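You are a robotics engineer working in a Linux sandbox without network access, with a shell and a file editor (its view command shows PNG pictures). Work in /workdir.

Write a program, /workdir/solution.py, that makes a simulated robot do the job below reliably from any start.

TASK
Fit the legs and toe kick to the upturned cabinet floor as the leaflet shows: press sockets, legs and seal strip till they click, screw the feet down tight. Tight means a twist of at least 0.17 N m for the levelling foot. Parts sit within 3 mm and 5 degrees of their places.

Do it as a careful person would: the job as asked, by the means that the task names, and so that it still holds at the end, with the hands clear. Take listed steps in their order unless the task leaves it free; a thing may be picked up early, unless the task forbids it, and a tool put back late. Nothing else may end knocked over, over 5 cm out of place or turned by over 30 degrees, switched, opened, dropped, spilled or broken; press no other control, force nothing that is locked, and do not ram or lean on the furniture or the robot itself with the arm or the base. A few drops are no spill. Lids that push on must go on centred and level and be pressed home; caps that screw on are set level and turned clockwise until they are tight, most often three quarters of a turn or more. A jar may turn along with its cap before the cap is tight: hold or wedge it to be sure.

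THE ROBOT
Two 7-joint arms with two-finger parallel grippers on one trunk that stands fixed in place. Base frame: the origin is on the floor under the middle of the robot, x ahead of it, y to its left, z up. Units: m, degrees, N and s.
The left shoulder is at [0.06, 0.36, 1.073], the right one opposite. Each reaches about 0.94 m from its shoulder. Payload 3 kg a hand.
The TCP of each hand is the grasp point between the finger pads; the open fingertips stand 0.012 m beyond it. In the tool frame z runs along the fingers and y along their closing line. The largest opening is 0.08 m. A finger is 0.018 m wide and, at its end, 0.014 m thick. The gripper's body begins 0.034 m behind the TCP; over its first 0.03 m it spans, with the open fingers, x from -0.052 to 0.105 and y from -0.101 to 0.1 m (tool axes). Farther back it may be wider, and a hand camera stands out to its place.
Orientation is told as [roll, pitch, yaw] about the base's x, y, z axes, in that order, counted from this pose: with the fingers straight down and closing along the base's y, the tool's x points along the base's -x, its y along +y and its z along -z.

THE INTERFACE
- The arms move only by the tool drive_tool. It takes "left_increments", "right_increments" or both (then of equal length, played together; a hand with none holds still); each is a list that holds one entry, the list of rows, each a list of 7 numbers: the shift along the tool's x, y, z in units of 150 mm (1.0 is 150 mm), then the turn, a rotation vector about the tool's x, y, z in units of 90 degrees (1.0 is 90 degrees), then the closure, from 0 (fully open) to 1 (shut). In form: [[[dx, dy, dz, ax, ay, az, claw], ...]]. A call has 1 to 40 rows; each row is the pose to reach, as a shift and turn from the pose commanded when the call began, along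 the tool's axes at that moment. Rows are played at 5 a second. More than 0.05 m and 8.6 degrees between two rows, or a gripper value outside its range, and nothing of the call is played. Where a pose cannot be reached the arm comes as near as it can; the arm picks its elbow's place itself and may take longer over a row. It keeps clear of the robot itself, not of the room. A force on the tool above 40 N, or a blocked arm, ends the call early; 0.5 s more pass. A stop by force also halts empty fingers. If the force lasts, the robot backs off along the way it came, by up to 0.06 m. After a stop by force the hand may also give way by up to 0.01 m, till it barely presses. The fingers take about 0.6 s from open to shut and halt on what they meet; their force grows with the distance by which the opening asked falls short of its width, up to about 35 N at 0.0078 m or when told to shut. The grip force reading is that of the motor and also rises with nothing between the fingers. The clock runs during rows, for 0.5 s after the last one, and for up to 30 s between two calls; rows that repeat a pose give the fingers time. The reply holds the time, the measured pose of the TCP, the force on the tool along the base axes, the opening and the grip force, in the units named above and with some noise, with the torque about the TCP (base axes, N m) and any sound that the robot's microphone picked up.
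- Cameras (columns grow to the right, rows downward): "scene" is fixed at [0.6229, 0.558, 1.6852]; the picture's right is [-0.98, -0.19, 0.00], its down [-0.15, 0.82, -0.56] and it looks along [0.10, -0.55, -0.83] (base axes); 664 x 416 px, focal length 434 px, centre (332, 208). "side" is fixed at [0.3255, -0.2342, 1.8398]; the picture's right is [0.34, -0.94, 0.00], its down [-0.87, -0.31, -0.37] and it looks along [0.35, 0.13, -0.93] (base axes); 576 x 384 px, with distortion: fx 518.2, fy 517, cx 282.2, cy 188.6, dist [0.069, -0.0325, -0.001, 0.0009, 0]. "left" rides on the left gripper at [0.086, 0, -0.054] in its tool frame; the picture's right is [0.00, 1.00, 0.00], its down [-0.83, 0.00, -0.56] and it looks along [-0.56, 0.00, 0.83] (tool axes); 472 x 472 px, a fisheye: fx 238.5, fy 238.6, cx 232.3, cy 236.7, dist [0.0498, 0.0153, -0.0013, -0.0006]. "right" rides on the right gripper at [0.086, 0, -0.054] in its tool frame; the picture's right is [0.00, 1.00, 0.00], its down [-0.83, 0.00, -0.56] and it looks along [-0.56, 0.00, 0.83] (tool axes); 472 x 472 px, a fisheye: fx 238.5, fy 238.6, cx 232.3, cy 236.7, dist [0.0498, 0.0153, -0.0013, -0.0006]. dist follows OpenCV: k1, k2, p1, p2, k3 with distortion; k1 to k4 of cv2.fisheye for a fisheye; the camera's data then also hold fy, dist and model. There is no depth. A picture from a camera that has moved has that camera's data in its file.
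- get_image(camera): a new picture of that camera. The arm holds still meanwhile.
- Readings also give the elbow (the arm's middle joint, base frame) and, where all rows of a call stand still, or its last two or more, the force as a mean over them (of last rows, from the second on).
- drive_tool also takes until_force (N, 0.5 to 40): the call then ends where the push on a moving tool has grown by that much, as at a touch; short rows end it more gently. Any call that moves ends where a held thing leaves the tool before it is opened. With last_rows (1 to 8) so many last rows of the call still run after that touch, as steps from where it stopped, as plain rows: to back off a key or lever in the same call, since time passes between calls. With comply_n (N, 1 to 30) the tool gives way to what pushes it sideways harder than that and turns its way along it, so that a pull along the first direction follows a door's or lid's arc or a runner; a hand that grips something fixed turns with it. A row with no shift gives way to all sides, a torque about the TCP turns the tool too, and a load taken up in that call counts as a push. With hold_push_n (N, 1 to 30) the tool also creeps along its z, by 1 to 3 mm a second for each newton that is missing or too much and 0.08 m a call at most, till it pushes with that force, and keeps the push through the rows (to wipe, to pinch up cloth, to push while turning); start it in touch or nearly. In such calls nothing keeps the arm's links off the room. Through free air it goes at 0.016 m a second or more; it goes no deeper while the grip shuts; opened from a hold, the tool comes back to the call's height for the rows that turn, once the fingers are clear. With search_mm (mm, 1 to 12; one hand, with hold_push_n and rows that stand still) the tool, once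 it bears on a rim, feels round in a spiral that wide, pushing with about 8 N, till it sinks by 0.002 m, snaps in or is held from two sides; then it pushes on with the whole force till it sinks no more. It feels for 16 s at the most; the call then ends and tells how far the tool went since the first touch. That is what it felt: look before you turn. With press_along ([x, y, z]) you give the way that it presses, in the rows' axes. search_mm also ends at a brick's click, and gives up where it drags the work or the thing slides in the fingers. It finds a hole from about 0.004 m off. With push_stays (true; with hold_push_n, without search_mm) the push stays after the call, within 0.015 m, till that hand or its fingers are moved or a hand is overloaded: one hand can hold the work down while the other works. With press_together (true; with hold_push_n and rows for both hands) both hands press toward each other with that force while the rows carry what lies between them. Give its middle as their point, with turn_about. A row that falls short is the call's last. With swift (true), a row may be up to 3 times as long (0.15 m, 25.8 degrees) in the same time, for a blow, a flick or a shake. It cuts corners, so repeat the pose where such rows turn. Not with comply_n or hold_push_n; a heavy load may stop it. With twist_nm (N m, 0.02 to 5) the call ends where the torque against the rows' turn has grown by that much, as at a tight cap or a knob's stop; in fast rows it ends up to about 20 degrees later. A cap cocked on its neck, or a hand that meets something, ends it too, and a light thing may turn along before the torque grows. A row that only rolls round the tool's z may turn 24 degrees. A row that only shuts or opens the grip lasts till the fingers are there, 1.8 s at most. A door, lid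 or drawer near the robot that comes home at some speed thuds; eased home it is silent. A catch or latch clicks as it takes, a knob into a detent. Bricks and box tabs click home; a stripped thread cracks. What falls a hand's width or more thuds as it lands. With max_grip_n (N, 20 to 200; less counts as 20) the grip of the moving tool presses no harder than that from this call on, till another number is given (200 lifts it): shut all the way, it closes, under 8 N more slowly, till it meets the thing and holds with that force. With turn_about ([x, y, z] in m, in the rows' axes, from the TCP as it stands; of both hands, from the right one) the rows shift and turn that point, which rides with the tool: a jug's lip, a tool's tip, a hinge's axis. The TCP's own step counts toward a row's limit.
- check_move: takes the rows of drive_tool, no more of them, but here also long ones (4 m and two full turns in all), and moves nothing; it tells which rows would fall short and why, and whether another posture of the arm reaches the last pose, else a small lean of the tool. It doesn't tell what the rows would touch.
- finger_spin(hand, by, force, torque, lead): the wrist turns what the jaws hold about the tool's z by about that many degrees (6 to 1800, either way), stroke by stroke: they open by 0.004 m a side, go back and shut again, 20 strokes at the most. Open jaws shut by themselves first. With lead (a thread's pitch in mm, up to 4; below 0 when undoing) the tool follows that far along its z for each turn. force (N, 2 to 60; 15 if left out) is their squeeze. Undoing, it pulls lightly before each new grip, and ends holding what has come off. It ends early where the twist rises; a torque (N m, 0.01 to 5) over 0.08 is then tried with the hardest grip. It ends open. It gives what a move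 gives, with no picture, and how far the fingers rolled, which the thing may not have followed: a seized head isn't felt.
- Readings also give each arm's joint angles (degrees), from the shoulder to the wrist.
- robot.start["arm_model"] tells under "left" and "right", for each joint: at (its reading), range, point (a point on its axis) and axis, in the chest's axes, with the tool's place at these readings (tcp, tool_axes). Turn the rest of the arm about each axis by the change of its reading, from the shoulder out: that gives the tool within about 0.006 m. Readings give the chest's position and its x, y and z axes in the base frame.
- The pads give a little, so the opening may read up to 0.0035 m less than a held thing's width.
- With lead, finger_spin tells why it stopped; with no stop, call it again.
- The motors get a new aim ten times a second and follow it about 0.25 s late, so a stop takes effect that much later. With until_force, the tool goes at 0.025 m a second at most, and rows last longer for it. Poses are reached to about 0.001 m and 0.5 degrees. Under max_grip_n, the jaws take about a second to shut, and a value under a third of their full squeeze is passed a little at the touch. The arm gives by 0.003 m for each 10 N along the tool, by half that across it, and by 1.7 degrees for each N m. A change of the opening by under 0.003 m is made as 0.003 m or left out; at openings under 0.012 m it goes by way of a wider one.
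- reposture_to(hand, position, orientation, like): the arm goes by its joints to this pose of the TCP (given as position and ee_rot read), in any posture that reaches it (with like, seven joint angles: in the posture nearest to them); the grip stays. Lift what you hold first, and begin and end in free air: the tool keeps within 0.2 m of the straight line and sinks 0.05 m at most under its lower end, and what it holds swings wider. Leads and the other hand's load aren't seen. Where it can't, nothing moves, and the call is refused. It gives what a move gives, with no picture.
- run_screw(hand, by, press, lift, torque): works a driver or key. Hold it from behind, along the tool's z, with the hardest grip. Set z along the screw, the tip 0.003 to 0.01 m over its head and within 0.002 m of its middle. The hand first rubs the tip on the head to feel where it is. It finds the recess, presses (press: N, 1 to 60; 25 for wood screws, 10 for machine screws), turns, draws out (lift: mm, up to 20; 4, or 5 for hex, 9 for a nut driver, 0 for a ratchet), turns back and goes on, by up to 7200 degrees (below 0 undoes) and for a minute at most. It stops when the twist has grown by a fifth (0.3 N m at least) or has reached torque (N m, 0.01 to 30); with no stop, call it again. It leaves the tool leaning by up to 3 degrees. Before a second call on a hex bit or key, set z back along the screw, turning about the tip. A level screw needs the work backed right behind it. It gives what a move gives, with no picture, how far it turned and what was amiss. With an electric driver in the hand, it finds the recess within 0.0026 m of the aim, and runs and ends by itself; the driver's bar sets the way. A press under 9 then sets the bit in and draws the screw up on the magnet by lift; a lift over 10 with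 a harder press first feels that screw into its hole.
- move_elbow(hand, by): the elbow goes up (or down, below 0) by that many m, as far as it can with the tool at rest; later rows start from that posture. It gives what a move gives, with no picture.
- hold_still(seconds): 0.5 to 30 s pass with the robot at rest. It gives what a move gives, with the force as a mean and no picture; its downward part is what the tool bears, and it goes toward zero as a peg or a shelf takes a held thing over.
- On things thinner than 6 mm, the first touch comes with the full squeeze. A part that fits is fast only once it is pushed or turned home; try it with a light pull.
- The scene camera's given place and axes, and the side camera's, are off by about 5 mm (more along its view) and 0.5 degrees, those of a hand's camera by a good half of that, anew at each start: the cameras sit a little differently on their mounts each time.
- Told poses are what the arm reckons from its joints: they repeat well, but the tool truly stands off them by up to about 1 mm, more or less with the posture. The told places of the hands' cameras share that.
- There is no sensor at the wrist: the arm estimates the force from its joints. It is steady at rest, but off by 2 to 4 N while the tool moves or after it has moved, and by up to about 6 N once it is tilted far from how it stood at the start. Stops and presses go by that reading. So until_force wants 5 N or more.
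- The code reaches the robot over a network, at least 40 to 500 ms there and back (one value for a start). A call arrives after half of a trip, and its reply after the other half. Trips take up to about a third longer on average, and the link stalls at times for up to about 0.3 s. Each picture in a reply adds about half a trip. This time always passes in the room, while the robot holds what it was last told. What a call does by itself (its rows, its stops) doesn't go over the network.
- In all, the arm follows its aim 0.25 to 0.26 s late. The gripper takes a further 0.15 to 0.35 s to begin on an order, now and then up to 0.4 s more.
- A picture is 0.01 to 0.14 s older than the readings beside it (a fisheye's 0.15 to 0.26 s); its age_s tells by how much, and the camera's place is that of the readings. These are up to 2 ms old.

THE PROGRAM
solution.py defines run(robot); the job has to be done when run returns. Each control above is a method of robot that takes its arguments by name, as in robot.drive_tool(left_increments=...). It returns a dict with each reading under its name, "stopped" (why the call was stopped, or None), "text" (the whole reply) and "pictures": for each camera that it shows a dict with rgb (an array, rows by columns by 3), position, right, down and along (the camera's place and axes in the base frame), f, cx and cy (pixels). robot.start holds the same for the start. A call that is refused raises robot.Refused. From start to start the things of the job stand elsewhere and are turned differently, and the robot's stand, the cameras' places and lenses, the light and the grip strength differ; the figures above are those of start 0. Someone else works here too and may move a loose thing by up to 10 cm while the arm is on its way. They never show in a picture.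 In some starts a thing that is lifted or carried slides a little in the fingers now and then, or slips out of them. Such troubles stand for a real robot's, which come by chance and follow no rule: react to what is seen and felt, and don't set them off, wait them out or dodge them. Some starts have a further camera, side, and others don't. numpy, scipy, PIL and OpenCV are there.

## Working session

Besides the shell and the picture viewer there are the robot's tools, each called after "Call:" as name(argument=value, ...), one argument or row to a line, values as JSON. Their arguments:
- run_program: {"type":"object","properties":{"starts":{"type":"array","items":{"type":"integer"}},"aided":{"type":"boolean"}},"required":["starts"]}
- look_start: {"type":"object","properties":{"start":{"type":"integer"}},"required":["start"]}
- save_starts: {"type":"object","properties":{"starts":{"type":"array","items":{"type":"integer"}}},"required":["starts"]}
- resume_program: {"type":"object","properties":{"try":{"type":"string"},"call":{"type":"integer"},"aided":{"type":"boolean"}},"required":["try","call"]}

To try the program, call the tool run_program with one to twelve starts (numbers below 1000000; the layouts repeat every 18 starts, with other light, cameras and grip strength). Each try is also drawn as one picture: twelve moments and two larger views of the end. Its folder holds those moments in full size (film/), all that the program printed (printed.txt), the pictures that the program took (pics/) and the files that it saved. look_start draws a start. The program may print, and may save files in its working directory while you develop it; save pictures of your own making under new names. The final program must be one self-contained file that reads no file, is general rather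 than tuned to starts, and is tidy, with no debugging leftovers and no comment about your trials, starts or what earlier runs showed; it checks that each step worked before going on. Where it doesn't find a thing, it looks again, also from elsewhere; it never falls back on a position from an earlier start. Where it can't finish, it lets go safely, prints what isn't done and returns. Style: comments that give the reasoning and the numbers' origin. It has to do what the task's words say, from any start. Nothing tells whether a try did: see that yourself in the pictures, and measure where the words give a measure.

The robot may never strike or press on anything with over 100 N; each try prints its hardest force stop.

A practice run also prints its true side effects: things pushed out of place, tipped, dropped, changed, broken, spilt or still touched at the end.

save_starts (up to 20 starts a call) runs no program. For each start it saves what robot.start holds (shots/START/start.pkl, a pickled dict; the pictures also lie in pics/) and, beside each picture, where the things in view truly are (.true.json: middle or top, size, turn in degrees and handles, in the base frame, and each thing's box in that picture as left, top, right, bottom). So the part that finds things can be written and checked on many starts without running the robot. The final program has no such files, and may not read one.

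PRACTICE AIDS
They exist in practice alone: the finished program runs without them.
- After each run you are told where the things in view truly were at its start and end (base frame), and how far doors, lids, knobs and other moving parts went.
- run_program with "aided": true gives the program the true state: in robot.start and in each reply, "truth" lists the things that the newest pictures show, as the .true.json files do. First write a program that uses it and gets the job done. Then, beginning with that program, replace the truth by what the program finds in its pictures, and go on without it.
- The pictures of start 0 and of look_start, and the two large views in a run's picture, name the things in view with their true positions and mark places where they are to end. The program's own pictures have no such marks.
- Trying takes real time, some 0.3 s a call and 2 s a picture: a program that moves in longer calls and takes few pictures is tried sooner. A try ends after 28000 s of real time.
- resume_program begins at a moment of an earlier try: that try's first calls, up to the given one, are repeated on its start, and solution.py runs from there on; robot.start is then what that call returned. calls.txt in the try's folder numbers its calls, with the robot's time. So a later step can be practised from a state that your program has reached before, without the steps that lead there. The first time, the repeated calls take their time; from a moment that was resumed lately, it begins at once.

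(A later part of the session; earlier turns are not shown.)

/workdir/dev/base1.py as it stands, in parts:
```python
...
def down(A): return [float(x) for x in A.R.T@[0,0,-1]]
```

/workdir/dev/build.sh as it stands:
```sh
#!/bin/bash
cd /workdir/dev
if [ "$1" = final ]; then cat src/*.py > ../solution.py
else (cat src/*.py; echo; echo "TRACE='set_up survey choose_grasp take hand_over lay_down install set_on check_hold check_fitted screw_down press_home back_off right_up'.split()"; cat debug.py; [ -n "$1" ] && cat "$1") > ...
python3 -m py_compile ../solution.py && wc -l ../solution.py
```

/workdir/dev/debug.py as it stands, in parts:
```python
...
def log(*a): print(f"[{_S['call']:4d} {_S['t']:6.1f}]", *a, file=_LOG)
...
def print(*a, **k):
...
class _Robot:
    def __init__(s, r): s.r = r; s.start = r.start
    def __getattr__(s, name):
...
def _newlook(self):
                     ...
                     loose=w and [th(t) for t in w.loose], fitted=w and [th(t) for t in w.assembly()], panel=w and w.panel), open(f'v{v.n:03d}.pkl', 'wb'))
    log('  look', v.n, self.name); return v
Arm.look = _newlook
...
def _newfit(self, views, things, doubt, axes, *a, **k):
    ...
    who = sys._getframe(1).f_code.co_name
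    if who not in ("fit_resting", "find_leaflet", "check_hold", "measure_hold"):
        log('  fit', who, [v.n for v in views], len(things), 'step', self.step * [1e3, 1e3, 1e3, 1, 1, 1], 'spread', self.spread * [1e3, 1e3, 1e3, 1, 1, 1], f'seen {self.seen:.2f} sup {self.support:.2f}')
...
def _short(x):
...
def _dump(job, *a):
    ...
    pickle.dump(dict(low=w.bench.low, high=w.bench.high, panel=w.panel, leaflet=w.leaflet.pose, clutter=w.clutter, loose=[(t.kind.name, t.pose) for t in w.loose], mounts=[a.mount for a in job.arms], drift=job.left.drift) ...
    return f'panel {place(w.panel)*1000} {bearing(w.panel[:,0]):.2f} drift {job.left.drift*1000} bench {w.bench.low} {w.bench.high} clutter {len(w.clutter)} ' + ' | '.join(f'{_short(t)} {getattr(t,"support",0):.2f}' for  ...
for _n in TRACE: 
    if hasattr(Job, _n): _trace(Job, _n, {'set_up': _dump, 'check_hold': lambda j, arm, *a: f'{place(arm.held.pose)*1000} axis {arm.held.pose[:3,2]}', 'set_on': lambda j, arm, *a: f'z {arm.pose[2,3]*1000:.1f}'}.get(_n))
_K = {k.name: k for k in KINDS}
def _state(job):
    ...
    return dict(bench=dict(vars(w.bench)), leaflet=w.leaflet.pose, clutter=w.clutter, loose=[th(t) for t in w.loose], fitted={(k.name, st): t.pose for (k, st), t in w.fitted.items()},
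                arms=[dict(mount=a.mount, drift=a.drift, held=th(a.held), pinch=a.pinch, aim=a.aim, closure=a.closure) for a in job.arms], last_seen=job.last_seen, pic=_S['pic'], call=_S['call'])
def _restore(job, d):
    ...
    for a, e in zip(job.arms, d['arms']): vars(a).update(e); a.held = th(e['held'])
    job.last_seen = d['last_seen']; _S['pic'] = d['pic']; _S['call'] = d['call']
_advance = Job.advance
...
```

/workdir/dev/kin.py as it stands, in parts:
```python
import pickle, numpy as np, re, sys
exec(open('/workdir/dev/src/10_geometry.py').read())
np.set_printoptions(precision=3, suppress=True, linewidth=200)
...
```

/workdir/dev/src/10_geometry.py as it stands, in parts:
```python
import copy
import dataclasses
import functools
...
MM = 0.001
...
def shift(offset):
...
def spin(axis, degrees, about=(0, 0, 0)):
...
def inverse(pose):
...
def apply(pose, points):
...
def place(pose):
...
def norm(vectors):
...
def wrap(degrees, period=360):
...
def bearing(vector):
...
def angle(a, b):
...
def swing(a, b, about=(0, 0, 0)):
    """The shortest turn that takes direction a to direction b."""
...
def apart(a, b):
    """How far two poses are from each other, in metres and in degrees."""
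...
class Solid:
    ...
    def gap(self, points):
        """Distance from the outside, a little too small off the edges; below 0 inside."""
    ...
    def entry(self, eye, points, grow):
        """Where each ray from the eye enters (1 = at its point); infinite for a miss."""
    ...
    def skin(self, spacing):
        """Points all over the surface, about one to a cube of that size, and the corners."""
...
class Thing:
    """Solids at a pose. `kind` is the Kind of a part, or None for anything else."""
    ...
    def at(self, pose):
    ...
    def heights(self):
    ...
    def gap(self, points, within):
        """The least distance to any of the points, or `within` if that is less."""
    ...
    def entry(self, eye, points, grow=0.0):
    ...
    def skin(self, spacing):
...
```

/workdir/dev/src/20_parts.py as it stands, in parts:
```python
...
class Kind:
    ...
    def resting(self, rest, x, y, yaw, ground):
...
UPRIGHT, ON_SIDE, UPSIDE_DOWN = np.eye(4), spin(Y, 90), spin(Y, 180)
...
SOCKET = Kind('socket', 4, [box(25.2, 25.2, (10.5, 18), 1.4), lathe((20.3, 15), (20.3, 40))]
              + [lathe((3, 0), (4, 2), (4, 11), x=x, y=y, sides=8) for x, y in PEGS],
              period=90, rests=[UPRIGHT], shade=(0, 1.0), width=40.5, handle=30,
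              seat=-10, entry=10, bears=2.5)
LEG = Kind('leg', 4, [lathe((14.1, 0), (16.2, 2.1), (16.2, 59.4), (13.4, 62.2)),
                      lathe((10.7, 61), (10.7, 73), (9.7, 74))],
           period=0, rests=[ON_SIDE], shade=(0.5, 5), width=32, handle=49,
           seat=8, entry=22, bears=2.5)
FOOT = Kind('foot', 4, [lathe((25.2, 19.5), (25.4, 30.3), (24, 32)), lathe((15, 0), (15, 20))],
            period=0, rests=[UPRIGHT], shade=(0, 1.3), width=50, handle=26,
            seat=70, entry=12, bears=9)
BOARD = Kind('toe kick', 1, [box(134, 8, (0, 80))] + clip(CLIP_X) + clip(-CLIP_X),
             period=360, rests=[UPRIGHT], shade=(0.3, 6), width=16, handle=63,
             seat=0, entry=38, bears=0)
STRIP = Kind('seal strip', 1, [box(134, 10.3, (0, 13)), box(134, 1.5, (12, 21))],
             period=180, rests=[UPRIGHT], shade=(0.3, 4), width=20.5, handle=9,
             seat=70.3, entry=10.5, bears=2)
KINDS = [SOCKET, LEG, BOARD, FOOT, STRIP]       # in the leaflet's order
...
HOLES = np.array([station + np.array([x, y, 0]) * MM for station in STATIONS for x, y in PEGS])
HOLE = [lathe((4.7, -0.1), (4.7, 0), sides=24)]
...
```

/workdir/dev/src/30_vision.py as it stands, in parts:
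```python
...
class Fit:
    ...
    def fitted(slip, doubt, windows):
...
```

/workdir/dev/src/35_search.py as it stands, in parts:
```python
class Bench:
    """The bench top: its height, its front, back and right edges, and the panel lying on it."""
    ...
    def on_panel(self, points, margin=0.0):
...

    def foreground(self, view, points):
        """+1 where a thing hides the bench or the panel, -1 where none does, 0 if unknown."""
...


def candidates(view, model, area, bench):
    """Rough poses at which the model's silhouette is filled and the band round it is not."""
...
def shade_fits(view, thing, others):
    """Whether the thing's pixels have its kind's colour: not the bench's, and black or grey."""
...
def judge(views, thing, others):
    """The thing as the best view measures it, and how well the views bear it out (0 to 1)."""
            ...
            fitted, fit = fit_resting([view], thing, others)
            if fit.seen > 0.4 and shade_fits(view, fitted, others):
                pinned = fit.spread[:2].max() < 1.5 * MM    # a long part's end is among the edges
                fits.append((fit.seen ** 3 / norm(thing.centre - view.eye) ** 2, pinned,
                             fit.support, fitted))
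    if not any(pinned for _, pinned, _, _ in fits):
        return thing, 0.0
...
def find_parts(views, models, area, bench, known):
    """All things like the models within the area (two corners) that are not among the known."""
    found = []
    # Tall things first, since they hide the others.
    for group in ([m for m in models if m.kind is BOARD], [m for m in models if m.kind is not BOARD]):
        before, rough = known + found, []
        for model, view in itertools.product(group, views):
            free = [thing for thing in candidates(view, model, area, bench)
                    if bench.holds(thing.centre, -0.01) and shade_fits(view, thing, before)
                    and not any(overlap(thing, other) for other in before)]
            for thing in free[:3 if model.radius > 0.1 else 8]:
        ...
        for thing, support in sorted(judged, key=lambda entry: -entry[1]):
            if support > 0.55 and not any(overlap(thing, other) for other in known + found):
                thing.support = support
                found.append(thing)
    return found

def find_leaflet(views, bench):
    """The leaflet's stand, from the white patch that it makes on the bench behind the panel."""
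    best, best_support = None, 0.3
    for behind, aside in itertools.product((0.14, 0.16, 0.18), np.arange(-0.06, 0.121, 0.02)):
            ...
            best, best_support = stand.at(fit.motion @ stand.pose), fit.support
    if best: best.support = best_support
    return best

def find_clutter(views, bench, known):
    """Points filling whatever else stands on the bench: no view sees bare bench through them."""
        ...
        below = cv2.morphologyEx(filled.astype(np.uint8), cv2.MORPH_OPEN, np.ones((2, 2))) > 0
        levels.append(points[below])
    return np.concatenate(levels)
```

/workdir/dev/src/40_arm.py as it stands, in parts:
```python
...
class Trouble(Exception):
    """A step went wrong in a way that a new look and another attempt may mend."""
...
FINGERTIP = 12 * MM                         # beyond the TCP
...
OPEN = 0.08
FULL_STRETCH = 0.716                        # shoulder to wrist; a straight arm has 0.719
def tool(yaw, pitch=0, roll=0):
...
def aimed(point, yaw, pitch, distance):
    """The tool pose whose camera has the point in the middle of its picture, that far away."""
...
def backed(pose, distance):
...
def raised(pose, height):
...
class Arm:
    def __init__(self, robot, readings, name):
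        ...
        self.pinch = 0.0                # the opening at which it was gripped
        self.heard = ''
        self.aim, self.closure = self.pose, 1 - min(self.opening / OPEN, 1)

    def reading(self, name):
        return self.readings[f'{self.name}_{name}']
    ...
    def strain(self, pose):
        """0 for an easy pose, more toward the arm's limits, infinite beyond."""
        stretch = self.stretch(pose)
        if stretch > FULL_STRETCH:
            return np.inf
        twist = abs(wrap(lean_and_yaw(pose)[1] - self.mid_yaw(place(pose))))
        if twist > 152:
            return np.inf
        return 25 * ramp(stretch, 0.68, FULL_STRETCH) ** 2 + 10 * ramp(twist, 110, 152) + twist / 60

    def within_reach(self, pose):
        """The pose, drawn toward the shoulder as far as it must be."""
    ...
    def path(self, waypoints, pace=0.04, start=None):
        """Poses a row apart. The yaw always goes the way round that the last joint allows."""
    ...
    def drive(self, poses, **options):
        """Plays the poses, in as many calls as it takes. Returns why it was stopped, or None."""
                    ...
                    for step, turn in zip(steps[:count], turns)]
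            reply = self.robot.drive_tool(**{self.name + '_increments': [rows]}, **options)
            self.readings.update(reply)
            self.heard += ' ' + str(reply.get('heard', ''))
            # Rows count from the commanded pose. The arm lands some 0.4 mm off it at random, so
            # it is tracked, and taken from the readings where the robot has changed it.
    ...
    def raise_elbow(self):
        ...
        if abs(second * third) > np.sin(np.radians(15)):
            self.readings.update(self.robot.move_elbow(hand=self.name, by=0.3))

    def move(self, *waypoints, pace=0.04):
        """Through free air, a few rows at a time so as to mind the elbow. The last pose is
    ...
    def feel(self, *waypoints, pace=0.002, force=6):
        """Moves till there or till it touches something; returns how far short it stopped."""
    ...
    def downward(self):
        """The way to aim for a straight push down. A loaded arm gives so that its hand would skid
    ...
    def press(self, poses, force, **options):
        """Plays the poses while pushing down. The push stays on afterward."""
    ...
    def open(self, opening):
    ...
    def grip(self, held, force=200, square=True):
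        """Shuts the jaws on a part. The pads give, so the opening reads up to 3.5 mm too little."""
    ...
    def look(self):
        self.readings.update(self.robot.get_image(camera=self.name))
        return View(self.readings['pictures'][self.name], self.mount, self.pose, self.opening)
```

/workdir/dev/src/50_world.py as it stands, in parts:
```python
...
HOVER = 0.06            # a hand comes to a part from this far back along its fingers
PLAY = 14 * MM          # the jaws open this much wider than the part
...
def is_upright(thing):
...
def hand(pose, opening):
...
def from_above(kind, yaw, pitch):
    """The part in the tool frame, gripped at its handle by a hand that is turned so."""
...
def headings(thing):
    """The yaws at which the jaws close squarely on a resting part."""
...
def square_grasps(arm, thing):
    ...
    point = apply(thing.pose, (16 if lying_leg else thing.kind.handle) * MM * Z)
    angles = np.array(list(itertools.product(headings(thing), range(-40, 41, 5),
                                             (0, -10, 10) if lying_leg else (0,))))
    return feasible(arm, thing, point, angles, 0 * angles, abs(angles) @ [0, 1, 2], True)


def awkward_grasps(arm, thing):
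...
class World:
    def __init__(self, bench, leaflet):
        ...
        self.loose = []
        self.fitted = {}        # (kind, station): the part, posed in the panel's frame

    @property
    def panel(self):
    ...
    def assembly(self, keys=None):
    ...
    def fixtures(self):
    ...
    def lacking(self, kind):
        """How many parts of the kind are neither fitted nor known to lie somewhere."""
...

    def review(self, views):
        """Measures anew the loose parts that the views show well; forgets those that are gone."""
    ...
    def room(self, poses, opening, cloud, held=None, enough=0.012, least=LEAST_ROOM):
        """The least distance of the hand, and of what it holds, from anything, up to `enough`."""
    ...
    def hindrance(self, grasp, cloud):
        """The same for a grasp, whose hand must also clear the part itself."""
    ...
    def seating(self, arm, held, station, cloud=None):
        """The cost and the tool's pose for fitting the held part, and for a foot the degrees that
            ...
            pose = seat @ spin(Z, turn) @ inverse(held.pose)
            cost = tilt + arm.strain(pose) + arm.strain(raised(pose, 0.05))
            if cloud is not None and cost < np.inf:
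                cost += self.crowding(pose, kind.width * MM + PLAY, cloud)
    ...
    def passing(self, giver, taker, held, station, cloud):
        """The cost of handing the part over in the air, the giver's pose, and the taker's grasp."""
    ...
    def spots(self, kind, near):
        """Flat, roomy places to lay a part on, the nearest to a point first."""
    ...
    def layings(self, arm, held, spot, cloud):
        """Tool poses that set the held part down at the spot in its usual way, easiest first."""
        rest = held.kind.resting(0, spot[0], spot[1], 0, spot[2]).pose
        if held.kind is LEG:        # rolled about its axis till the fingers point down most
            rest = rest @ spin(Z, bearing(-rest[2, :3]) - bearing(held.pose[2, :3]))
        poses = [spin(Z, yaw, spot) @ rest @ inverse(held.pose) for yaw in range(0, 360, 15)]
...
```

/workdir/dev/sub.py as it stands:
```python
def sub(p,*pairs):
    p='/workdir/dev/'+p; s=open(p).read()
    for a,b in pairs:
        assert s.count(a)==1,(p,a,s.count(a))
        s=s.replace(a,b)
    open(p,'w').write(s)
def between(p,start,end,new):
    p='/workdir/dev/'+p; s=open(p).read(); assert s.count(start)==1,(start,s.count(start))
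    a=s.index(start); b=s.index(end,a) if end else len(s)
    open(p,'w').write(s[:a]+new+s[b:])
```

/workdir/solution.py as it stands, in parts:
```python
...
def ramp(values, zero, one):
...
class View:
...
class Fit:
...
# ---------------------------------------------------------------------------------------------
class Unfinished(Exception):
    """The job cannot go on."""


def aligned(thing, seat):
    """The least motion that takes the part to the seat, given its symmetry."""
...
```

```bash
cd /workdir/dev; python3 - <<'EOF'
from sub import *
# ---- arm
sub('src/40_arm.py',
("""        self.heard = ''
        self.aim, self.closure""","""        self.heard = ''
        self.snags = []                 # poses at which something went wrong
        self.aim, self.closure"""),
("""    def reading(self, name):""","""    def call(self, control, **arguments):
        try:
            reply = getattr(self.robot, control)(**arguments)
        except self.robot.Refused as refusal:
            raise Trouble(f'the robot refused: {refusal}') from refusal
        self.readings.update(reply)
        self.heard += ' ' + str(reply.get('heard', ''))
        return reply

    def reading(self, name):"""),
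("""        \"\"\"0 for an easy pose, more toward the arm's limits, infinite beyond.\"\"\"
        stretch = self.stretch(pose)
        if stretch > FULL_STRETCH:
            return np.inf
""","""        \"\"\"0 for an easy pose, more toward the arm's limits or near a snag, infinite beyond.\"\"\"
        stretch = self.stretch(pose)
        if stretch > FULL_STRETCH or pose[1, 3] * self.side < -0.32:     # the other arm rests there
            return np.inf
"""),
("""        return 25 * ramp(stretch, 0.68, FULL_STRETCH) ** 2 + 10 * ramp(twist, 110, 152) + twist / 60
""","""        snagged = sum(ramp(norm(np.divide(apart(pose, snag), (0.05, 30))), 1, 0) for snag in self.snags)
        return (25 * ramp(stretch, 0.68, FULL_STRETCH) ** 2 + 10 * ramp(twist, 110, 152) + twist / 60
                + 20 * snagged)
"""),
("""            reply = self.robot.drive_tool(**{self.name + '_increments': [rows]}, **options)
            self.readings.update(reply)
            self.heard += ' ' + str(reply.get('heard', ''))
""","""            reply = self.call('drive_tool', **{self.name + '_increments': [rows]}, **options)
"""),
("self.readings.update(self.robot.move_elbow(hand=self.name, by=0.3))","self.call('move_elbow', hand=self.name, by=0.3)"),
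("""        self.readings.update(self.robot.get_image(camera=self.name))
        return View(self.readings['pictures'][self.name], self.mount, self.pose, self.opening)""",
"""        picture = self.call('get_image', camera=self.name)['pictures'][self.name]
        return View(picture, self.mount, self.pose, self.opening)"""),
)
# ---- search
sub('src/35_search.py',
("""            free = [thing for thing in candidates(view, model, area, bench)
                    if bench.holds(thing.centre, -0.01) and shade_fits(view, thing, before)
""","""            free = [thing for thing in candidates(view, model, area, bench)
                    if bench.bears(thing) and shade_fits(view, thing, before)
"""),
("""    def foreground(self, view, points):""","""    def bears(self, thing):
        \"\"\"Whether the thing lies over the top that its height suggests: panel or bench.\"\"\"
        if thing.heights()[0] > self.height + 9 * MM:
            return self.on_panel(thing.centre)
        return self.holds(thing.centre, -0.01) and not self.on_panel(thing.centre)

    def foreground(self, view, points):"""),
("""            if fit.seen > 0.4 and shade_fits(view, fitted, others):
                pinned = fit.spread[:2].max() < 1.5 * MM    # a long part's end is among the edges
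                fits.append((fit.seen ** 3 / norm(thing.centre - view.eye) ** 2, pinned,
                             fit.support, fitted))
""","""            if fit.seen > 0.4:
                pinned = fit.spread[:2].max() < 1.5 * MM    # a long part's end is among the edges
                # A glint can spoil the colour in one view, so a wrong colour only counts against.
                support = fit.support * (1 if shade_fits(view, fitted, others) else 0.65)
                fits.append((fit.seen ** 3 / norm(thing.centre - view.eye) ** 2, pinned, support, fitted))
"""),
("""    \"\"\"All things like the models within the area (two corners) that are not among the known.\"\"\"
    found = []
""","""    \"\"\"All things like the models within the area (two corners) that are not among the known,
    each with its support.\"\"\"
    found = {}
"""),
("before, rough = known + found, []","before, rough = [*known, *found], []"),
("""for other in known + found):
                thing.support = support
                found.append(thing)
""","""for other in (*known, *found)):
                found[thing] = support
"""),
("    if best: best.support = best_support\n",""),
("""        levels.append(points[below])
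""","""        levels.append(points[below])
        if height >= 30:    # thin, shiny tops drop out of the vote: allow for 25 mm more
            levels.append(points[below] + 25 * MM * Z)
"""),
)
# ---- world
sub('src/50_world.py',
("""    angles = np.array(list(itertools.product(headings(thing), range(-40, 41, 5),
                                             (0, -10, 10) if lying_leg else (0,))))
""","""    angles = np.array(list(itertools.product(headings(thing), range(-40, 41, 5),
                                             (0, -10, 10) if lying_leg else (0,))))
    if thing.kind is STRIP:     # 40 mm off its middle: the camera then sees an end, and so any slide
        point = point + 0.04 * np.array([spin(Z, yaw)[:3, 0] for yaw in angles[:, 0]])
"""),
("""        self.fitted = {}        # (kind, station): the part, posed in the panel's frame
""","""        self.fitted = {}        # (kind, station): the part, posed in the panel's frame
        self.done = set()       # those of them that are also home and tight
"""),
("""    def review(self, views):""","""    def note_fitted(self, kind, station, proud=0.0):
        pose = inverse(self.panel) @ raised(self.seat(kind, station), proud)
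        self.fitted[kind, station] = kind.at(pose)

    def review(self, views):"""),
("""        rest = held.kind.resting(0, spot[0], spot[1], 0, spot[2]).pose
        if held.kind is LEG:        # rolled about its axis till the fingers point down most
""","""        on_end = held.kind is LEG and held.pose[2, 2] < -0.7
        rest = held.kind.resting(int(on_end), spot[0], spot[1], 0, spot[2]).pose
        if held.kind is LEG and not on_end:     # rolled till the fingers point down most
"""),
("""            cost = tilt + arm.strain(pose) + arm.strain(raised(pose, 0.05))
""","""            cost = tilt + arm.strain(pose) + arm.strain(raised(pose, 0.05))
"""),
)
sub('src/20_parts.py',("period=0, rests=[ON_SIDE], shade","period=0, rests=[ON_SIDE, UPRIGHT], shade"))
EOF
cat > src/60_job.py <<'EOF'


# ---------------------------------------------------------------------------------------------
# The job.
# ---------------------------------------------------------------------------------------------
class Unfinished(Exception):
    """The job cannot go on."""


# The far stations come first, so that a leaning hand never has to reach over a taller part.
STEPS = [(kind, station) for kind in KINDS for station in (range(4) if kind.count > 1 else [None])]

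# Where a hand stands to look the bench over, three views at a time: how far ahead of the panel's
# middle and aside of it, and the hand's yaw and pitch. The last round is for the panel itself.
ROUNDS = [((-0.03, 0.31, 0, 10), (0.13, 0.31, 0, 0), (0.07, 0.36, -75, 10)),
          ((-0.10, 0.22, 20, 15), (0.12, 0.37, -30, 5), (-0.02, 0.37, -110, 10)),
          ((-0.05, 0.07, 0, 10), (0.02, 0.10, -80, 10), (-0.10, 0.0, 25, 20))]


def aligned(thing, seat):
    """The least motion that takes the part to the seat, given its symmetry."""
    motion = shift(place(seat) - place(thing.pose)) @ swing(thing.pose[:3, 2], seat[:3, 2], place(thing.pose))
    if thing.kind.period:
        off = bearing((inverse(seat) @ motion @ thing.pose)[:, 0])
        motion = spin(seat[:3, 2], -wrap(off, thing.kind.period), place(seat)) @ motion
    return motion


class Job:
    def __init__(self, robot):
        readings = dict(robot.start)
        self.arms = self.left, self.right = [Arm(robot, readings, name) for name in ('left', 'right')]
        self.active = self.right    # the arm that last set out
        self.world = None
        self.first_views, self.first_things = [], []
        self.unseen = 0             # how many parts the last search left unfound
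        self.misses = 0             # failed attempts with the present hold on a part

    def partner(self, arm):
        return self.right if arm is self.left else self.left

    # ----- Getting about

    def route(self, arm, goal):
        """Up, across and down, as low as leaves 20 mm of room: what slips then falls least."""
        if self.world is None:
            return arm.move(goal)
        cloud, start = self.world.cloud(), arm.aim
        opening = arm.opening if arm.held else max(arm.opening, (1 - arm.closure) * OPEN)
        lowest = min(start[2, 3], goal[2, 3])
        for height, inward in itertools.product(np.arange(lowest, 1.15, 0.015), (0, 0.06, 0.12)):
            ends = [raised(pose, max(height - pose[2, 3], 0)) for pose in (start, goal)]
            half = arm.path(ends[1:], start=ends[0])
            way = [ends[0], shift(-inward * X) @ half[len(half) // 2], ends[1]]
            across = arm.path(way, pace=0.02, start=ends[0])
            # Even unseen, no small part stands higher than 45 mm.
            under = min((arm.held.at(pose @ arm.held.pose) if arm.held else hand(pose, opening)).heights()[0]
                        for pose in across)
            if (under > self.world.bench.height + 0.05 and max(map(arm.stretch, across)) < FULL_STRETCH + MM
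                    and self.world.room(across, opening, cloud, arm.held, 0.02, 0.02) >= 0.02):
                return arm.move(*(pose for pose in way if apart(pose, start)[0] > MM), goal)
        arm.snags.append(goal)
        raise Trouble(f'no free way for the {arm.name} arm')

    def park(self, arm):
        home = shift([0.60, 0.56, 1.02] if arm is self.left else [0.64, -0.43, 1.03]) @ tool(0)
        if apart(arm.pose, home)[0] > 0.01:
            self.route(arm, home)

    def travel(self, arm, goal):
        self.park(self.partner(arm))
        self.active = arm
        self.route(arm, goal)

    def look_from(self, arm, pose):
        self.travel(arm, arm.within_reach(pose))
        return arm.look()

    # ----- Finding things

    def find_panel(self):
        """The panel's rough pose from its 16 peg holes, whose spacing also tells its height."""
        for x, y in ((0.51, -0.15), (0.58, 0.0), (0.58, -0.3), (0.45, -0.05)):
            view = self.look_from(self.right, shift([x, y, 1.08]) @ tool(0))
            for below in (0.34, 0.38, 0.30, 0.42, 0.26):
                middle = np.array([x + 0.17, y, 1.08 - below])
                panel, count = match_panel(find_holes(view, middle, 0.3))
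                if count >= 13:
                    return panel
        raise Trouble('the cabinet floor was not found')

    def calibrate_hand(self, arm, rough):
        """Finds how the camera sits on this hand, and returns the panel's pose as it sees it."""
        views = []
        for ahead, aside, yaw, pitch, distance in (
                (-0.01, -0.07, 0, 10, 0.26), (-0.01, 0.07, 0, 10, 0.26), (-0.01, 0.03, 50, 10, 0.22),
                (0.04, 0.03, -10, 0, 0.20), (-0.03, 0.02, -70, 10, 0.22), (-0.01, 0.03, -150, 15, 0.24)):
            point = apply(rough, [ahead, aside * arm.side, 0])
            views.append(self.look_from(arm, aimed(point, yaw * arm.side, pitch, distance)))
        found = calibrate(views, rough)
        if found:
            # Pictures leave 2 mm of doubt between the camera's height and the panel's: feel it.
            touch = shift(apply(found[1], [-0.08, 0.02 * arm.side, FINGERTIP])) @ tool(-45 * arm.side)
            arm.closure = 1
            arm.move(raised(touch, 0.05), raised(touch, 0.012))
            touched = arm.feel(raised(touch, -0.012), force=5) > 3 * MM
            found = touched and calibrate(views, found[1], arm.pose[2, 3] - FINGERTIP)
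            arm.move(raised(touch, 0.02))
            arm.closure = 0
            arm.move(raised(touch, 0.2))
        if not found:
            raise Trouble(f'the {arm.name} camera could not be set up on the peg holes')
        arm.mount, panel = found
        return panel

    def survey(self, arm, panel, stands):
        return [self.look_from(arm, shift(place(panel) + [ahead, aside * arm.side, 0.25])
                               @ tool(yaw * arm.side, pitch))
                for ahead, aside, yaw, pitch in stands]

    def collect(self, views, side, on_panel=False):
        """The lacking parts that the views show on that side of the bench, with their support."""
        world, bench = self.world, self.world.bench
        span = sorted(world.panel[1, 3] + side * np.array((-0.15, 0.2) if on_panel else (0.1, 0.6)))
        area = np.array([[bench.low[0], max(span[0], bench.low[1] - 0.02)], [bench.high[0], span[1]]])
        grounds = [bench.height, world.panel[2, 3]] if on_panel else [bench.height]
        models = [kind.resting(0, 0, 0, 0, ground) for kind in KINDS if world.lacking(kind)
                  for ground in grounds]
        return find_parts(views, models, area, bench, world.loose + world.fixtures())

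    def adopt(self, found):
        """Takes the best finds for the lacking parts. One that lies in what was taken for clutter
        has to be a sure find, and the clutter is then mapped anew."""
        world = self.world
        for thing in sorted(found, key=found.get, reverse=True):
            cluttered = thing.gap(world.clutter, 1) <= 0
            if world.lacking(thing.kind) and (found[thing] > 0.75 or not cluttered):
                world.loose.append(thing)
                if cluttered:
                    self.first_things.append(copy.copy(thing))
                    world.clutter = find_clutter(self.first_views, world.bench, self.first_things)

    def set_up(self):
        self.left.drift = np.zeros(3)
        panel = self.calibrate_hand(self.right, self.find_panel())
        views = {self.right: self.survey(self.right, panel, ROUNDS[0])}
        self.left.drift = place(self.calibrate_hand(self.left, panel)) - place(panel)
        views[self.left] = self.survey(self.left, panel, ROUNDS[0])
        self.first_views = views[self.left] + views[self.right]
        bench = Bench(panel, self.first_views)
        self.world = world = World(bench, find_leaflet(self.first_views, bench))
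        self.adopt(self.collect(views[self.left], 1) | self.collect(views[self.right], -1))
        self.first_things = [copy.copy(thing) for thing in world.loose + world.fixtures()]
        world.clutter = find_clutter(self.first_views, bench, self.first_things)

    def search(self, kind):
        """Looks over the bench again, nearest places first, while a part that has gone astray is
        not found or none of the kind is known."""
        world = self.world
        here = (place(self.active.pose) - place(world.panel))[1]
        rounds = sorted(itertools.product(self.arms, ROUNDS),
                        key=lambda entry: abs(entry[0].side * entry[1][0][1] - here)
                        + 0.2 * (entry[1] is ROUNDS[1]))
        for arm, stands in rounds:
            if (sum(map(world.lacking, KINDS)) <= self.unseen
                    and any(thing.kind is kind for thing in world.loose)):
                break
            views = self.survey(arm, world.panel, stands)
            world.review(views)
            self.adopt(self.collect(views, arm.side, stands is ROUNDS[2]))
        self.unseen = sum(map(world.lacking, KINDS))

    # ----- Choosing how

    def onward(self, arm, held, station, cloud):
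        """The cost of getting a held part to its seat without laying it down."""
        if angle(held.pose[:3, 2], -Z) < 40:
            return self.world.seating(arm, held, station, cloud)[0]
        return 10 + self.world.passing(arm, self.partner(arm), held, station, cloud)[0]

    def choose_grasp(self, things, ways, station=..., limit=np.inf):
        """The cheapest of the ways to take one of the things. If a station is given, the part has
        to get there without being laid down, and that counts too."""
        world, options, known, best = self.world, [], {}, None
        for thing, arm in itertools.product(things, self.arms):
            cloud = world.cloud(without=thing)
            for grasp in ways(arm, thing):
                upright = station is not ... and is_upright(thing)
                options.append((grasp.cost + (world.seating(arm, grasp.held, station)[0] if upright else 0),
                                grasp, cloud))
        for least, grasp, cloud in sorted(options, key=lambda option: option[0]):
            if least >= limit:
                break
            grasp.cost += world.hindrance(grasp, cloud)
            if grasp.cost < limit and station is not ...:
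                # Grasps that hold the part alike, but for its symmetry, go on alike.
                pose, period = grasp.held.pose, grasp.thing.kind.period
                key = (grasp.arm, *pose[:3, 2].round(2), *place(pose).round(3),
                       period and round(bearing(pose[1, :3])) % period)
                if key not in known:
                    known[key] = self.onward(grasp.arm, grasp.held, station, cloud)
                grasp.cost += known[key]
            if grasp.cost < limit:
                best, limit = grasp, grasp.cost
        return best

    def choose_laying(self, arm, station):
        """A tool pose that sets the held part down where it can be taken on from best."""
        world, held = self.world, arm.held
        cloud = world.cloud()
        near = place(world.panel) + [-0.03, 0.25 * arm.side, 0]
        if held.kind is SOCKET:
            near = place(world.panel)
        ways = (pose for spot in world.spots(held.kind, near)[:80:2]
                for pose in itertools.islice(world.layings(arm, held, spot, cloud), 0, None, 3))
        best, limit = None, 100
        for count, pose in enumerate(itertools.islice(ways, 24)):
            grasp = self.choose_grasp([held.at(pose @ held.pose)], square_grasps, station, limit)
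            if grasp:
                best, limit = pose, grasp.cost
            elif best is None:
                best = pose
            if limit < 25 + 5 * count:
                break
        return best

    # ----- Handling

    def check_hold(self, arm, view=None):
        """Measures how the part sits in the fingers. A leg held across shows this hand's camera
        little but its end, so that is left to the other hand's."""
        if view or arm.held.kind is not LEG or abs(arm.held.pose[2, 2]) > 0.7:
            view = view or arm.look()
            others = [] if apart(view.hand.pose, arm.pose)[0] < MM else [hand(arm.pose, arm.opening)]
            load, support = fit_held(view, arm.load, arm.pose, others)
            if support > 0.5:
                arm.held = load.at(inverse(arm.pose) @ load.pose)

    def close_in(self, grasp):
        """From the hover pose to the part, and grips it."""
        arm = grasp.arm
        arm.snags.append(grasp.pose)
        if arm.feel(grasp.pose, pace=0.005, force=7) > 2 * MM:
            raise Trouble(f'the {arm.name} hand met something on its way to the {grasp.thing.kind.name}')
        arm.grip(grasp.held, square=grasp.square)
        arm.snags.pop()
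        self.misses = 0
        if not grasp.square:    # the jaws have centred it, and if they shut to its width, turned it
            pose = shift(-apply(arm.held.pose, arm.held.solids[0].centre) * Y) @ arm.held.pose
            if arm.opening / MM < arm.held.kind.width + 2:
                pose = swing(pose[:3, 2], pose[:3, 2] * [1, 0, 1]) @ pose
            arm.held = arm.held.at(pose)

    def take(self, grasp):
        arm, thing, world = grasp.arm, grasp.thing, self.world
        arm.closure = 1 - grasp.opening / OPEN
        # A long part is looked at from higher up, so that an end of it shows.
        self.travel(arm, backed(grasp.pose, HOVER if thing.radius < 0.1 else 0.13))
        view = arm.look()
        others = [other for other in world.loose + world.fixtures() if other is not thing]
        measured, support = judge([view], thing, others)
        world.review([view])
        if support < 0.55:
            world.loose = [other for other in world.loose if other is not thing]
            arm.snags.append(grasp.pose)
            raise Trouble(f'the {thing.kind.name} is not where it was')
        thing.pose = measured.pose
        if world.hindrance(grasp, world.cloud(without=thing)) == np.inf:
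            raise Trouble(f'there is less room round the {thing.kind.name} than it seemed')
        arm.move(backed(grasp.pose, 0.045))
        world.loose = [other for other in world.loose if other is not thing]
        self.close_in(grasp)
        arm.move(raised(arm.aim, 0.035), pace=0.015)
        self.check_hold(arm)

    def let_go(self, arm):
        arm.open(min(arm.opening + PLAY, OPEN))
        arm.move(backed(arm.aim, HOVER), pace=0.02)

    def hand_over(self, giver, pose, grasp):
        taker = grasp.arm
        self.travel(giver, pose)
        taker.closure = 1 - grasp.opening / OPEN
        self.route(taker, backed(grasp.pose, 0.11))
        taker.move(backed(grasp.pose, 0.05))
        self.check_hold(giver, taker.look())
        grasp.thing.pose = inverse(aligned(giver.load, grasp.thing.pose)) @ grasp.thing.pose
        givers = hand(giver.pose, giver.opening + PLAY).skin(6 * MM)
        if hand(grasp.pose, grasp.opening).gap(givers, 0.01) < 2 * MM:
            raise Trouble(f'the {grasp.thing.kind.name} has slid in the {giver.name} hand')
        taker.move(backed(grasp.pose, 0.04))
        self.close_in(grasp)
        self.let_go(giver)
        self.park(giver)
        self.active = taker
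        self.check_hold(taker)

    def lay_down(self, arm, station):
        world, pose = self.world, self.choose_laying(arm, station)
        if pose is None:
            raise Trouble(f'no place to lay the {arm.held.kind.name} down')
        self.travel(arm, raised(pose, 0.03))
        arm.feel(raised(pose, -8 * MM), force=5)
        world.loose.append(arm.held.at(pose @ arm.held.pose))
        self.let_go(arm)

    # ----- Fitting

    def sight_seat(self, view, kind, station, hidden_by):
        """The part's seat as this picture shows it. The same picture shows the held part, so the
        errors of arm and camera drop out."""
        world = self.world
        holes = [Thing(HOLE, world.panel @ shift(hole)) for number, hole in enumerate(HOLES)
                 if (SOCKET, number // 4) not in world.fitted]
        seat = world.seat(kind, station)
        fit = Fit([view], holes + world.assembly(), [2 * MM, 2 * MM, 0.5 * MM, 0, 0, 0.5],
                  shift(place(seat)), hidden_by + world.loose, windows=(3, 2, 1.2, 0.8))
        if fit.support < 0.4:       # a poor picture: the panel's last measure has to do
            return seat
        # The panel has 2 mm of play between its corner blocks; the bench keeps its height.
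        world.bench.panel = raised(fit.motion @ world.panel, -fit.step[2])
        return fit.motion @ seat

    def set_on(self, arm, station, pose):
        """Lines the part up over its seat and lowers it till it bears. Returns the seated pose."""
        kind = arm.held.kind
        above = (kind.entry + 12) * MM
        self.travel(arm, raised(pose, above))
        for _ in range(3):
            view = arm.look()
            self.check_hold(arm, view)
            pose = aligned(arm.load, self.sight_seat(view, kind, station, [arm.load])) @ arm.pose
            distance, turn = apart(arm.pose, raised(pose, above))
            if distance < 2.5 * MM and turn < 1.5:
                break
            arm.move(raised(pose, above))
        arm.heard = ''
        arm.feel(raised(pose, above - 8 * MM), raised(pose, -MM))
        # Caught on a rim: feel round for the way in. Nothing would stop the strip lengthwise.
        if arm.pose[2, 3] - pose[2, 3] > (kind.bears + 2.5) * MM and kind is not STRIP:
            arm.press([arm.aim] * 10, 10, search_mm=4)
        return pose

    def press_home(self, arm):
        if 'snap' not in arm.heard:
            arm.press([arm.aim] * 10, 30)
        for _ in range(5):      # beyond 30 N, in steps of about 4 N up to the robot's own stop
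            if 'snap' in arm.heard or arm.drive([shift(2.2 * MM * arm.downward()) @ arm.aim] * 3):
                break
        arm.press([arm.aim] * 5, 2)
        if 'snap' not in arm.heard:
            raise Trouble(f'the {arm.held.kind.name} did not click')

    def stroke(self, arm, station, span):
        """Turns the gripped foot clockwise under a light push, as far as the hand has room, and
        lets go. Returns how high the foot then stands and the twist that it held against."""
        world, start, foot = self.world, arm.aim, arm.load
        axis, turned, stopped = place(foot.pose), 0, None
        while turned < span - 12 and not stopped:
            # 90 degrees a call, so that the push is taken up anew as the foot sinks.
            turns = np.linspace(turned, min(turned + 90, span - 12), 13)[1:]
            level = raised(start, arm.pose[2, 3] - start[2, 3])
            stopped = arm.press([spin(Z, -turn, axis) @ level for turn in turns], 5, twist_nm=0.5)
            turned = turns[-1]
        # The wrist's own friction blurs its torque by 0.2 N m. So the pads are wound on till they
        # slip on a tight foot, and the twist is what the reading drops by as they let go.
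        arm.drive([spin(Z, -turn, axis) @ arm.aim for turn in (3, 6, 9, 12, 12, 12)])
        proud = arm.load.pose[2, 3] - world.seat(FOOT, station)[2, 3]
        twist = arm.reading('wrist_torque')[2]
        arm.open(FOOT.width * MM + PLAY)
        world.note_fitted(FOOT, station, proud)
        return proud, twist - arm.reading('wrist_torque')[2]

    def screw_down(self, station):
        """Tightens a foot that stands on its leg, stroke by stroke, from the roomiest hold."""
        world = self.world
        foot = world.fitted.pop((FOOT, station))
        cloud = world.cloud()
        world.fitted[FOOT, station] = foot
        holds = [(arm, from_above(FOOT, 0, pitch)) for arm in self.arms for pitch in range(-30, 31, 5)]
        arm, held = min(holds, key=lambda hold: world.seating(*hold, station, cloud)[0]
                        + 10 * (hold[0] is not self.active))
        _, start, span = world.seating(arm, held, station, cloud)
        if span == 0:
            raise Trouble('there is no room to turn the foot')
        axis, proud = place(world.seat(FOOT, station)), foot.pose[2, 3] - FOOT.seat * MM
        arm.closure = 1 - (FOOT.width * MM + PLAY) / OPEN
        # The thread's pitch is 3 mm, so three turns take the foot home; six are allowed.
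        for _ in range(6 * 360 // (span - 12) + 1):
            ways = [spin(Z, -turn, axis) @ raised(start, proud + 4 * MM) for turn in np.arange(0, span + 1, 6.5)]
            nearest = min(range(len(ways)), key=lambda i: apart(ways[i], arm.aim)[1])
            if np.less(apart(ways[nearest], arm.aim), (8 * MM, 8)).all():
                arm.move(*ways[nearest::-1], raised(start, proud))      # back round the foot
            else:
                if norm(place(arm.aim) - place(start)) < 0.03:
                    self.let_go(arm)
                self.travel(arm, backed(raised(start, proud), HOVER))
                arm.feel(raised(start, proud), pace=0.005, force=7)
            # Under 25 N of grip the pads slip at about 0.5 N m, which spares the thread.
            arm.grip(FOOT.at(inverse(arm.pose) @ raised(start, proud) @ held.pose), force=25)
            proud, twist = self.stroke(arm, station, span)
            if twist > 0.26 and proud < 3 * MM:     # half as much again as the 0.17 N m asked for
                self.let_go(arm)
                return
        raise Trouble('the foot does not get tight')

    def install(self, arm, station, pose, span):
        kind = arm.held.kind
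        pose = self.set_on(arm, station, pose)
        proud = arm.pose[2, 3] - pose[2, 3]
        if kind in (FOOT, BOARD) and proud > (kind.bears + 2.5) * MM:
            raise Trouble(f'the {kind.name} does not go on')
        if kind is FOOT:
            self.stroke(arm, station, span)
            return
        if kind is not BOARD:       # its clips just slide down the legs
            self.press_home(arm)
        self.world.note_fitted(kind, station)
        self.world.done.add((kind, station))
        self.let_go(arm)

    def advance(self, kind, station):
        """Does the next step toward having a part of that kind home at the station."""
        world = self.world
        if (kind, station) in world.fitted:
            self.screw_down(station)
            return world.done.add((kind, station))
        arm = next((arm for arm in self.arms if arm.held), None)
        if arm is None:
            self.search(kind)
            things = [thing for thing in world.loose if thing.kind is kind]
            grasp = (self.choose_grasp(things, square_grasps, station)
                     or self.choose_grasp(things, square_grasps) or self.choose_grasp(things, awkward_grasps))
            if grasp is None:
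                self.unseen = 0
                raise Trouble(f'no {kind.name} is in sight and in reach')
            return self.take(grasp)
        cloud = world.cloud()
        if self.misses < 2:     # else a fresh hold is the likeliest cure
            cost, pose, span = world.seating(arm, arm.held, station, cloud)
            if cost < np.inf:
                return self.install(arm, station, pose, span)
            if angle(arm.held.pose[:3, 2], -Z) > 40:
                cost, pose, grasp = world.passing(arm, self.partner(arm), arm.held, station, cloud)
                if cost < np.inf:
                    return self.hand_over(arm, pose, grasp)
        return self.lay_down(arm, station)

    def back_off(self):
        """Gets both hands clear of whatever they were at: the empty ones first."""
        self.misses += 1
        if all(arm.held for arm in self.arms):
            self.active.open(self.active.opening + PLAY)
        for arm in sorted(self.arms, key=lambda arm: arm.held is not None):
            with contextlib.suppress(Trouble):
                if arm.held:
                    arm.move(raised(arm.aim, 0.05))
                elif arm.pose[2, 3] < 1.0:
                    arm.open(max(arm.opening + 0.005, (1 - arm.closure) * OPEN, 0.03))
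                    arm.move(backed(arm.aim, 0.05))

    def persist(self, step, finished, attempts):
        """Repeats the step till the condition holds, backing off from whatever goes wrong."""
        for _ in range(attempts):
            try:
                step()
            except Trouble as trouble:
                print(f'Trouble: {trouble}.')
                self.back_off()
            if finished():
                return True
        return False

    def work(self):
        if self.persist(self.set_up, lambda: self.world, 3):
            for step in STEPS:
                if not self.persist(lambda: self.advance(*step), lambda: step in self.world.done, 20):
                    break

    def leave(self):
        """Puts down what is still held, takes the hands clear, and tells what is not done."""
        for arm in self.arms:
            if arm.held:
                self.persist(lambda: self.lay_down(arm, None), lambda: not arm.held, 3)
            self.persist(lambda: self.park(arm), lambda: arm.pose[2, 3] > 1.0, 3)
        undone = [kind.name for kind, station in STEPS
                  if not self.world or (kind, station) not in self.world.done]
        print('Not done: ' + ', '.join(undone) + '.' if undone else 'All parts are fitted.')


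def run(robot):
    job = Job(robot)
    try:
        job.work()
    finally:
        job.leave()
EOF
python3 - <<'EOF'
from sub import *
sub('src/10_geometry.py',('import copy\n','import contextlib\nimport copy\n'))
sub('src/60_job.py',('''class Unfinished(Exception):
    """The job cannot go on."""


''',''),
("self.lay_down(arm, None), lambda","self.lay_down(arm, ...), lambda"),
("arm.open(max(arm.opening + 0.005, (1 - arm.closure) * OPEN, 0.03))","arm.open(min(max(arm.opening + 0.01, 0.035), OPEN))"),
("self.active.open(self.active.opening + PLAY)","self.active.open(min(self.active.opening + PLAY, OPEN))"))
sub('debug.py',
("def __init__(s, r): s.r = r; s.start = r.start","def __init__(s, r): s.r = r; s.start = r.start; s.Refused = r.Refused"),
("""    log('  look', v.n, self.name); return v""","""    note = ''
    for a in _S['job'].arms:
        if a.held and _S['truth']:
            L = a.load; c = [t for t in _S['truth'] if t['name'].split()[-1] in L.kind.name + ' board' and norm(np.array(t['centre']) - L.centre) < 0.04 and ('board' not in t['name'] or L.kind is BOARD)]
            if c:
                t = min(c, key=lambda t: norm(np.array(t['centre']) - L.centre)); e = (np.array(t['centre']) - L.centre) @ a.pose[:3, :3] * 1000
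                note += f" HELD {a.name[0]} {L.kind.name} err(tool) {e.round(1)} tilt {t['tilt']} vs {angle(L.pose[:3,2], Z):.0f} yaw {wrap(t['yaw'] - bearing(L.pose[:,0]), 90):.0f}"
    log('  look', v.n, self.name, note); return v"""),
('''f'{_short(t)} {getattr(t,"support",0):.2f}' for t in w.loose)''','''_short(t) for t in w.loose)'''),
("last_seen=job.last_seen,","done=[(k.name, st) for k, st in w.done], active=job.active.name, unseen=job.unseen,"),
("job.last_seen = d['last_seen'];","w.done = {(_K[k], st) for k, st in d['done']}; job.active = getattr(job, d['active']); job.unseen = d['unseen'];"),
('("fit_resting", "find_leaflet", "check_hold", "measure_hold")','("fit_resting", "find_leaflet", "fitted")'),
("_K = {k.name","""_fh = fit_held
def fit_held(view, load, tool, others=()):
    r, s = _fh(view, load, tool, others)
    log('  hold', view.n, load.kind.name, 'moved', ((r.centre - load.centre) @ tool[:3, :3] * 1000).round(1), f'{angle(r.pose[:3,2], load.pose[:3,2]):.1f} sup {s:.2f}'); return r, s
_adopt = Job.adopt
def _newadopt(self, found):
    log('  found', ' | '.join(f'{_short(t)} {s:.2f}' for t, s in found.items())); _adopt(self, found)
Job.adopt = _newadopt
_stroke = Job.stroke
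def _newstroke(self, arm, station, span):
    p, t = _stroke(self, arm, station, span); log(f'  stroke {span} proud {p*1000:.1f} twist {t:.2f}'); return p, t
Job.stroke = _newstroke
_K = {k.name"""),
("'check_hold': lambda j, arm, *a: f'{place(arm.held.pose)*1000} axis {arm.held.pose[:3,2]}', ",""),
)
EOF
sed -i "s/set_on check_hold check_fitted screw_down/set_on screw_down/" build.sh; sed -i 's/\\|survey\\|   look"/\\|survey\\|   look [0-9]* [a-z]* $\\|choose_grasp list"/' L; ./build.sh; python3 -m pyflakes ../solution.py 2>&1 | head
```

```text
1791 ../solution.py
python3.13: No module named pyflakes
```

```bash
cd /workdir/dev; python3 - <<'EOF'
from sub import *
sub('src/60_job.py',
("""        arm.open(min(arm.opening + PLAY, OPEN))
        arm.move(backed(arm.aim, HOVER), pace=0.02)""","""        if arm.held:
            arm.open(min(arm.opening + PLAY, OPEN))
        arm.move(backed(arm.aim, HOVER), pace=0.02)"""),
("""        if all(arm.held for arm in self.arms):
            self.active.open(min(self.active.opening + PLAY, OPEN))
""",""),
("        self.misses = 0\n        if not grasp.square:","        self.misses = 0 if grasp.square else 2\n        if not grasp.square:"),
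)
sub('src/35_search.py',("best, best_support = None, 0.3","best, best_support = None, -1"))
EOF
./build.sh; cat > undefined.py <<'EOF'
import ast,builtins,sys,symtable
src=open('/workdir/solution.py').read()
t=symtable.symtable(src,'s','exec'); G={s.get_name() for s in t.get_symbols() if s.is_assigned() or s.is_imported() or s.is_namespace()}
def walk(x):
    for s in x.get_symbols():
        if s.is_global() and s.is_referenced() and s.get_name() not in G and not hasattr(builtins,s.get_name()): print('undefined',x.get_name(),s.get_name())
    for c in x.get_children(): walk(c)
walk(t)
import re
for n in sorted(G):
    if len(re.findall(r'\b'+n+r'\b',src))<2: print('unused',n)
for n in set(re.findall(r'def (\w+)',src)):
    if len(re.findall(r'\b'+n+r'\b',src))<2 and not n.startswith('__'): print('unused def',n)
EOF
python3 undefined.py
```

```text
1790 ../solution.py
unused UPSIDE_DOWN
unused _restore
unused os
unused put
unused def _restore
unused def put
```

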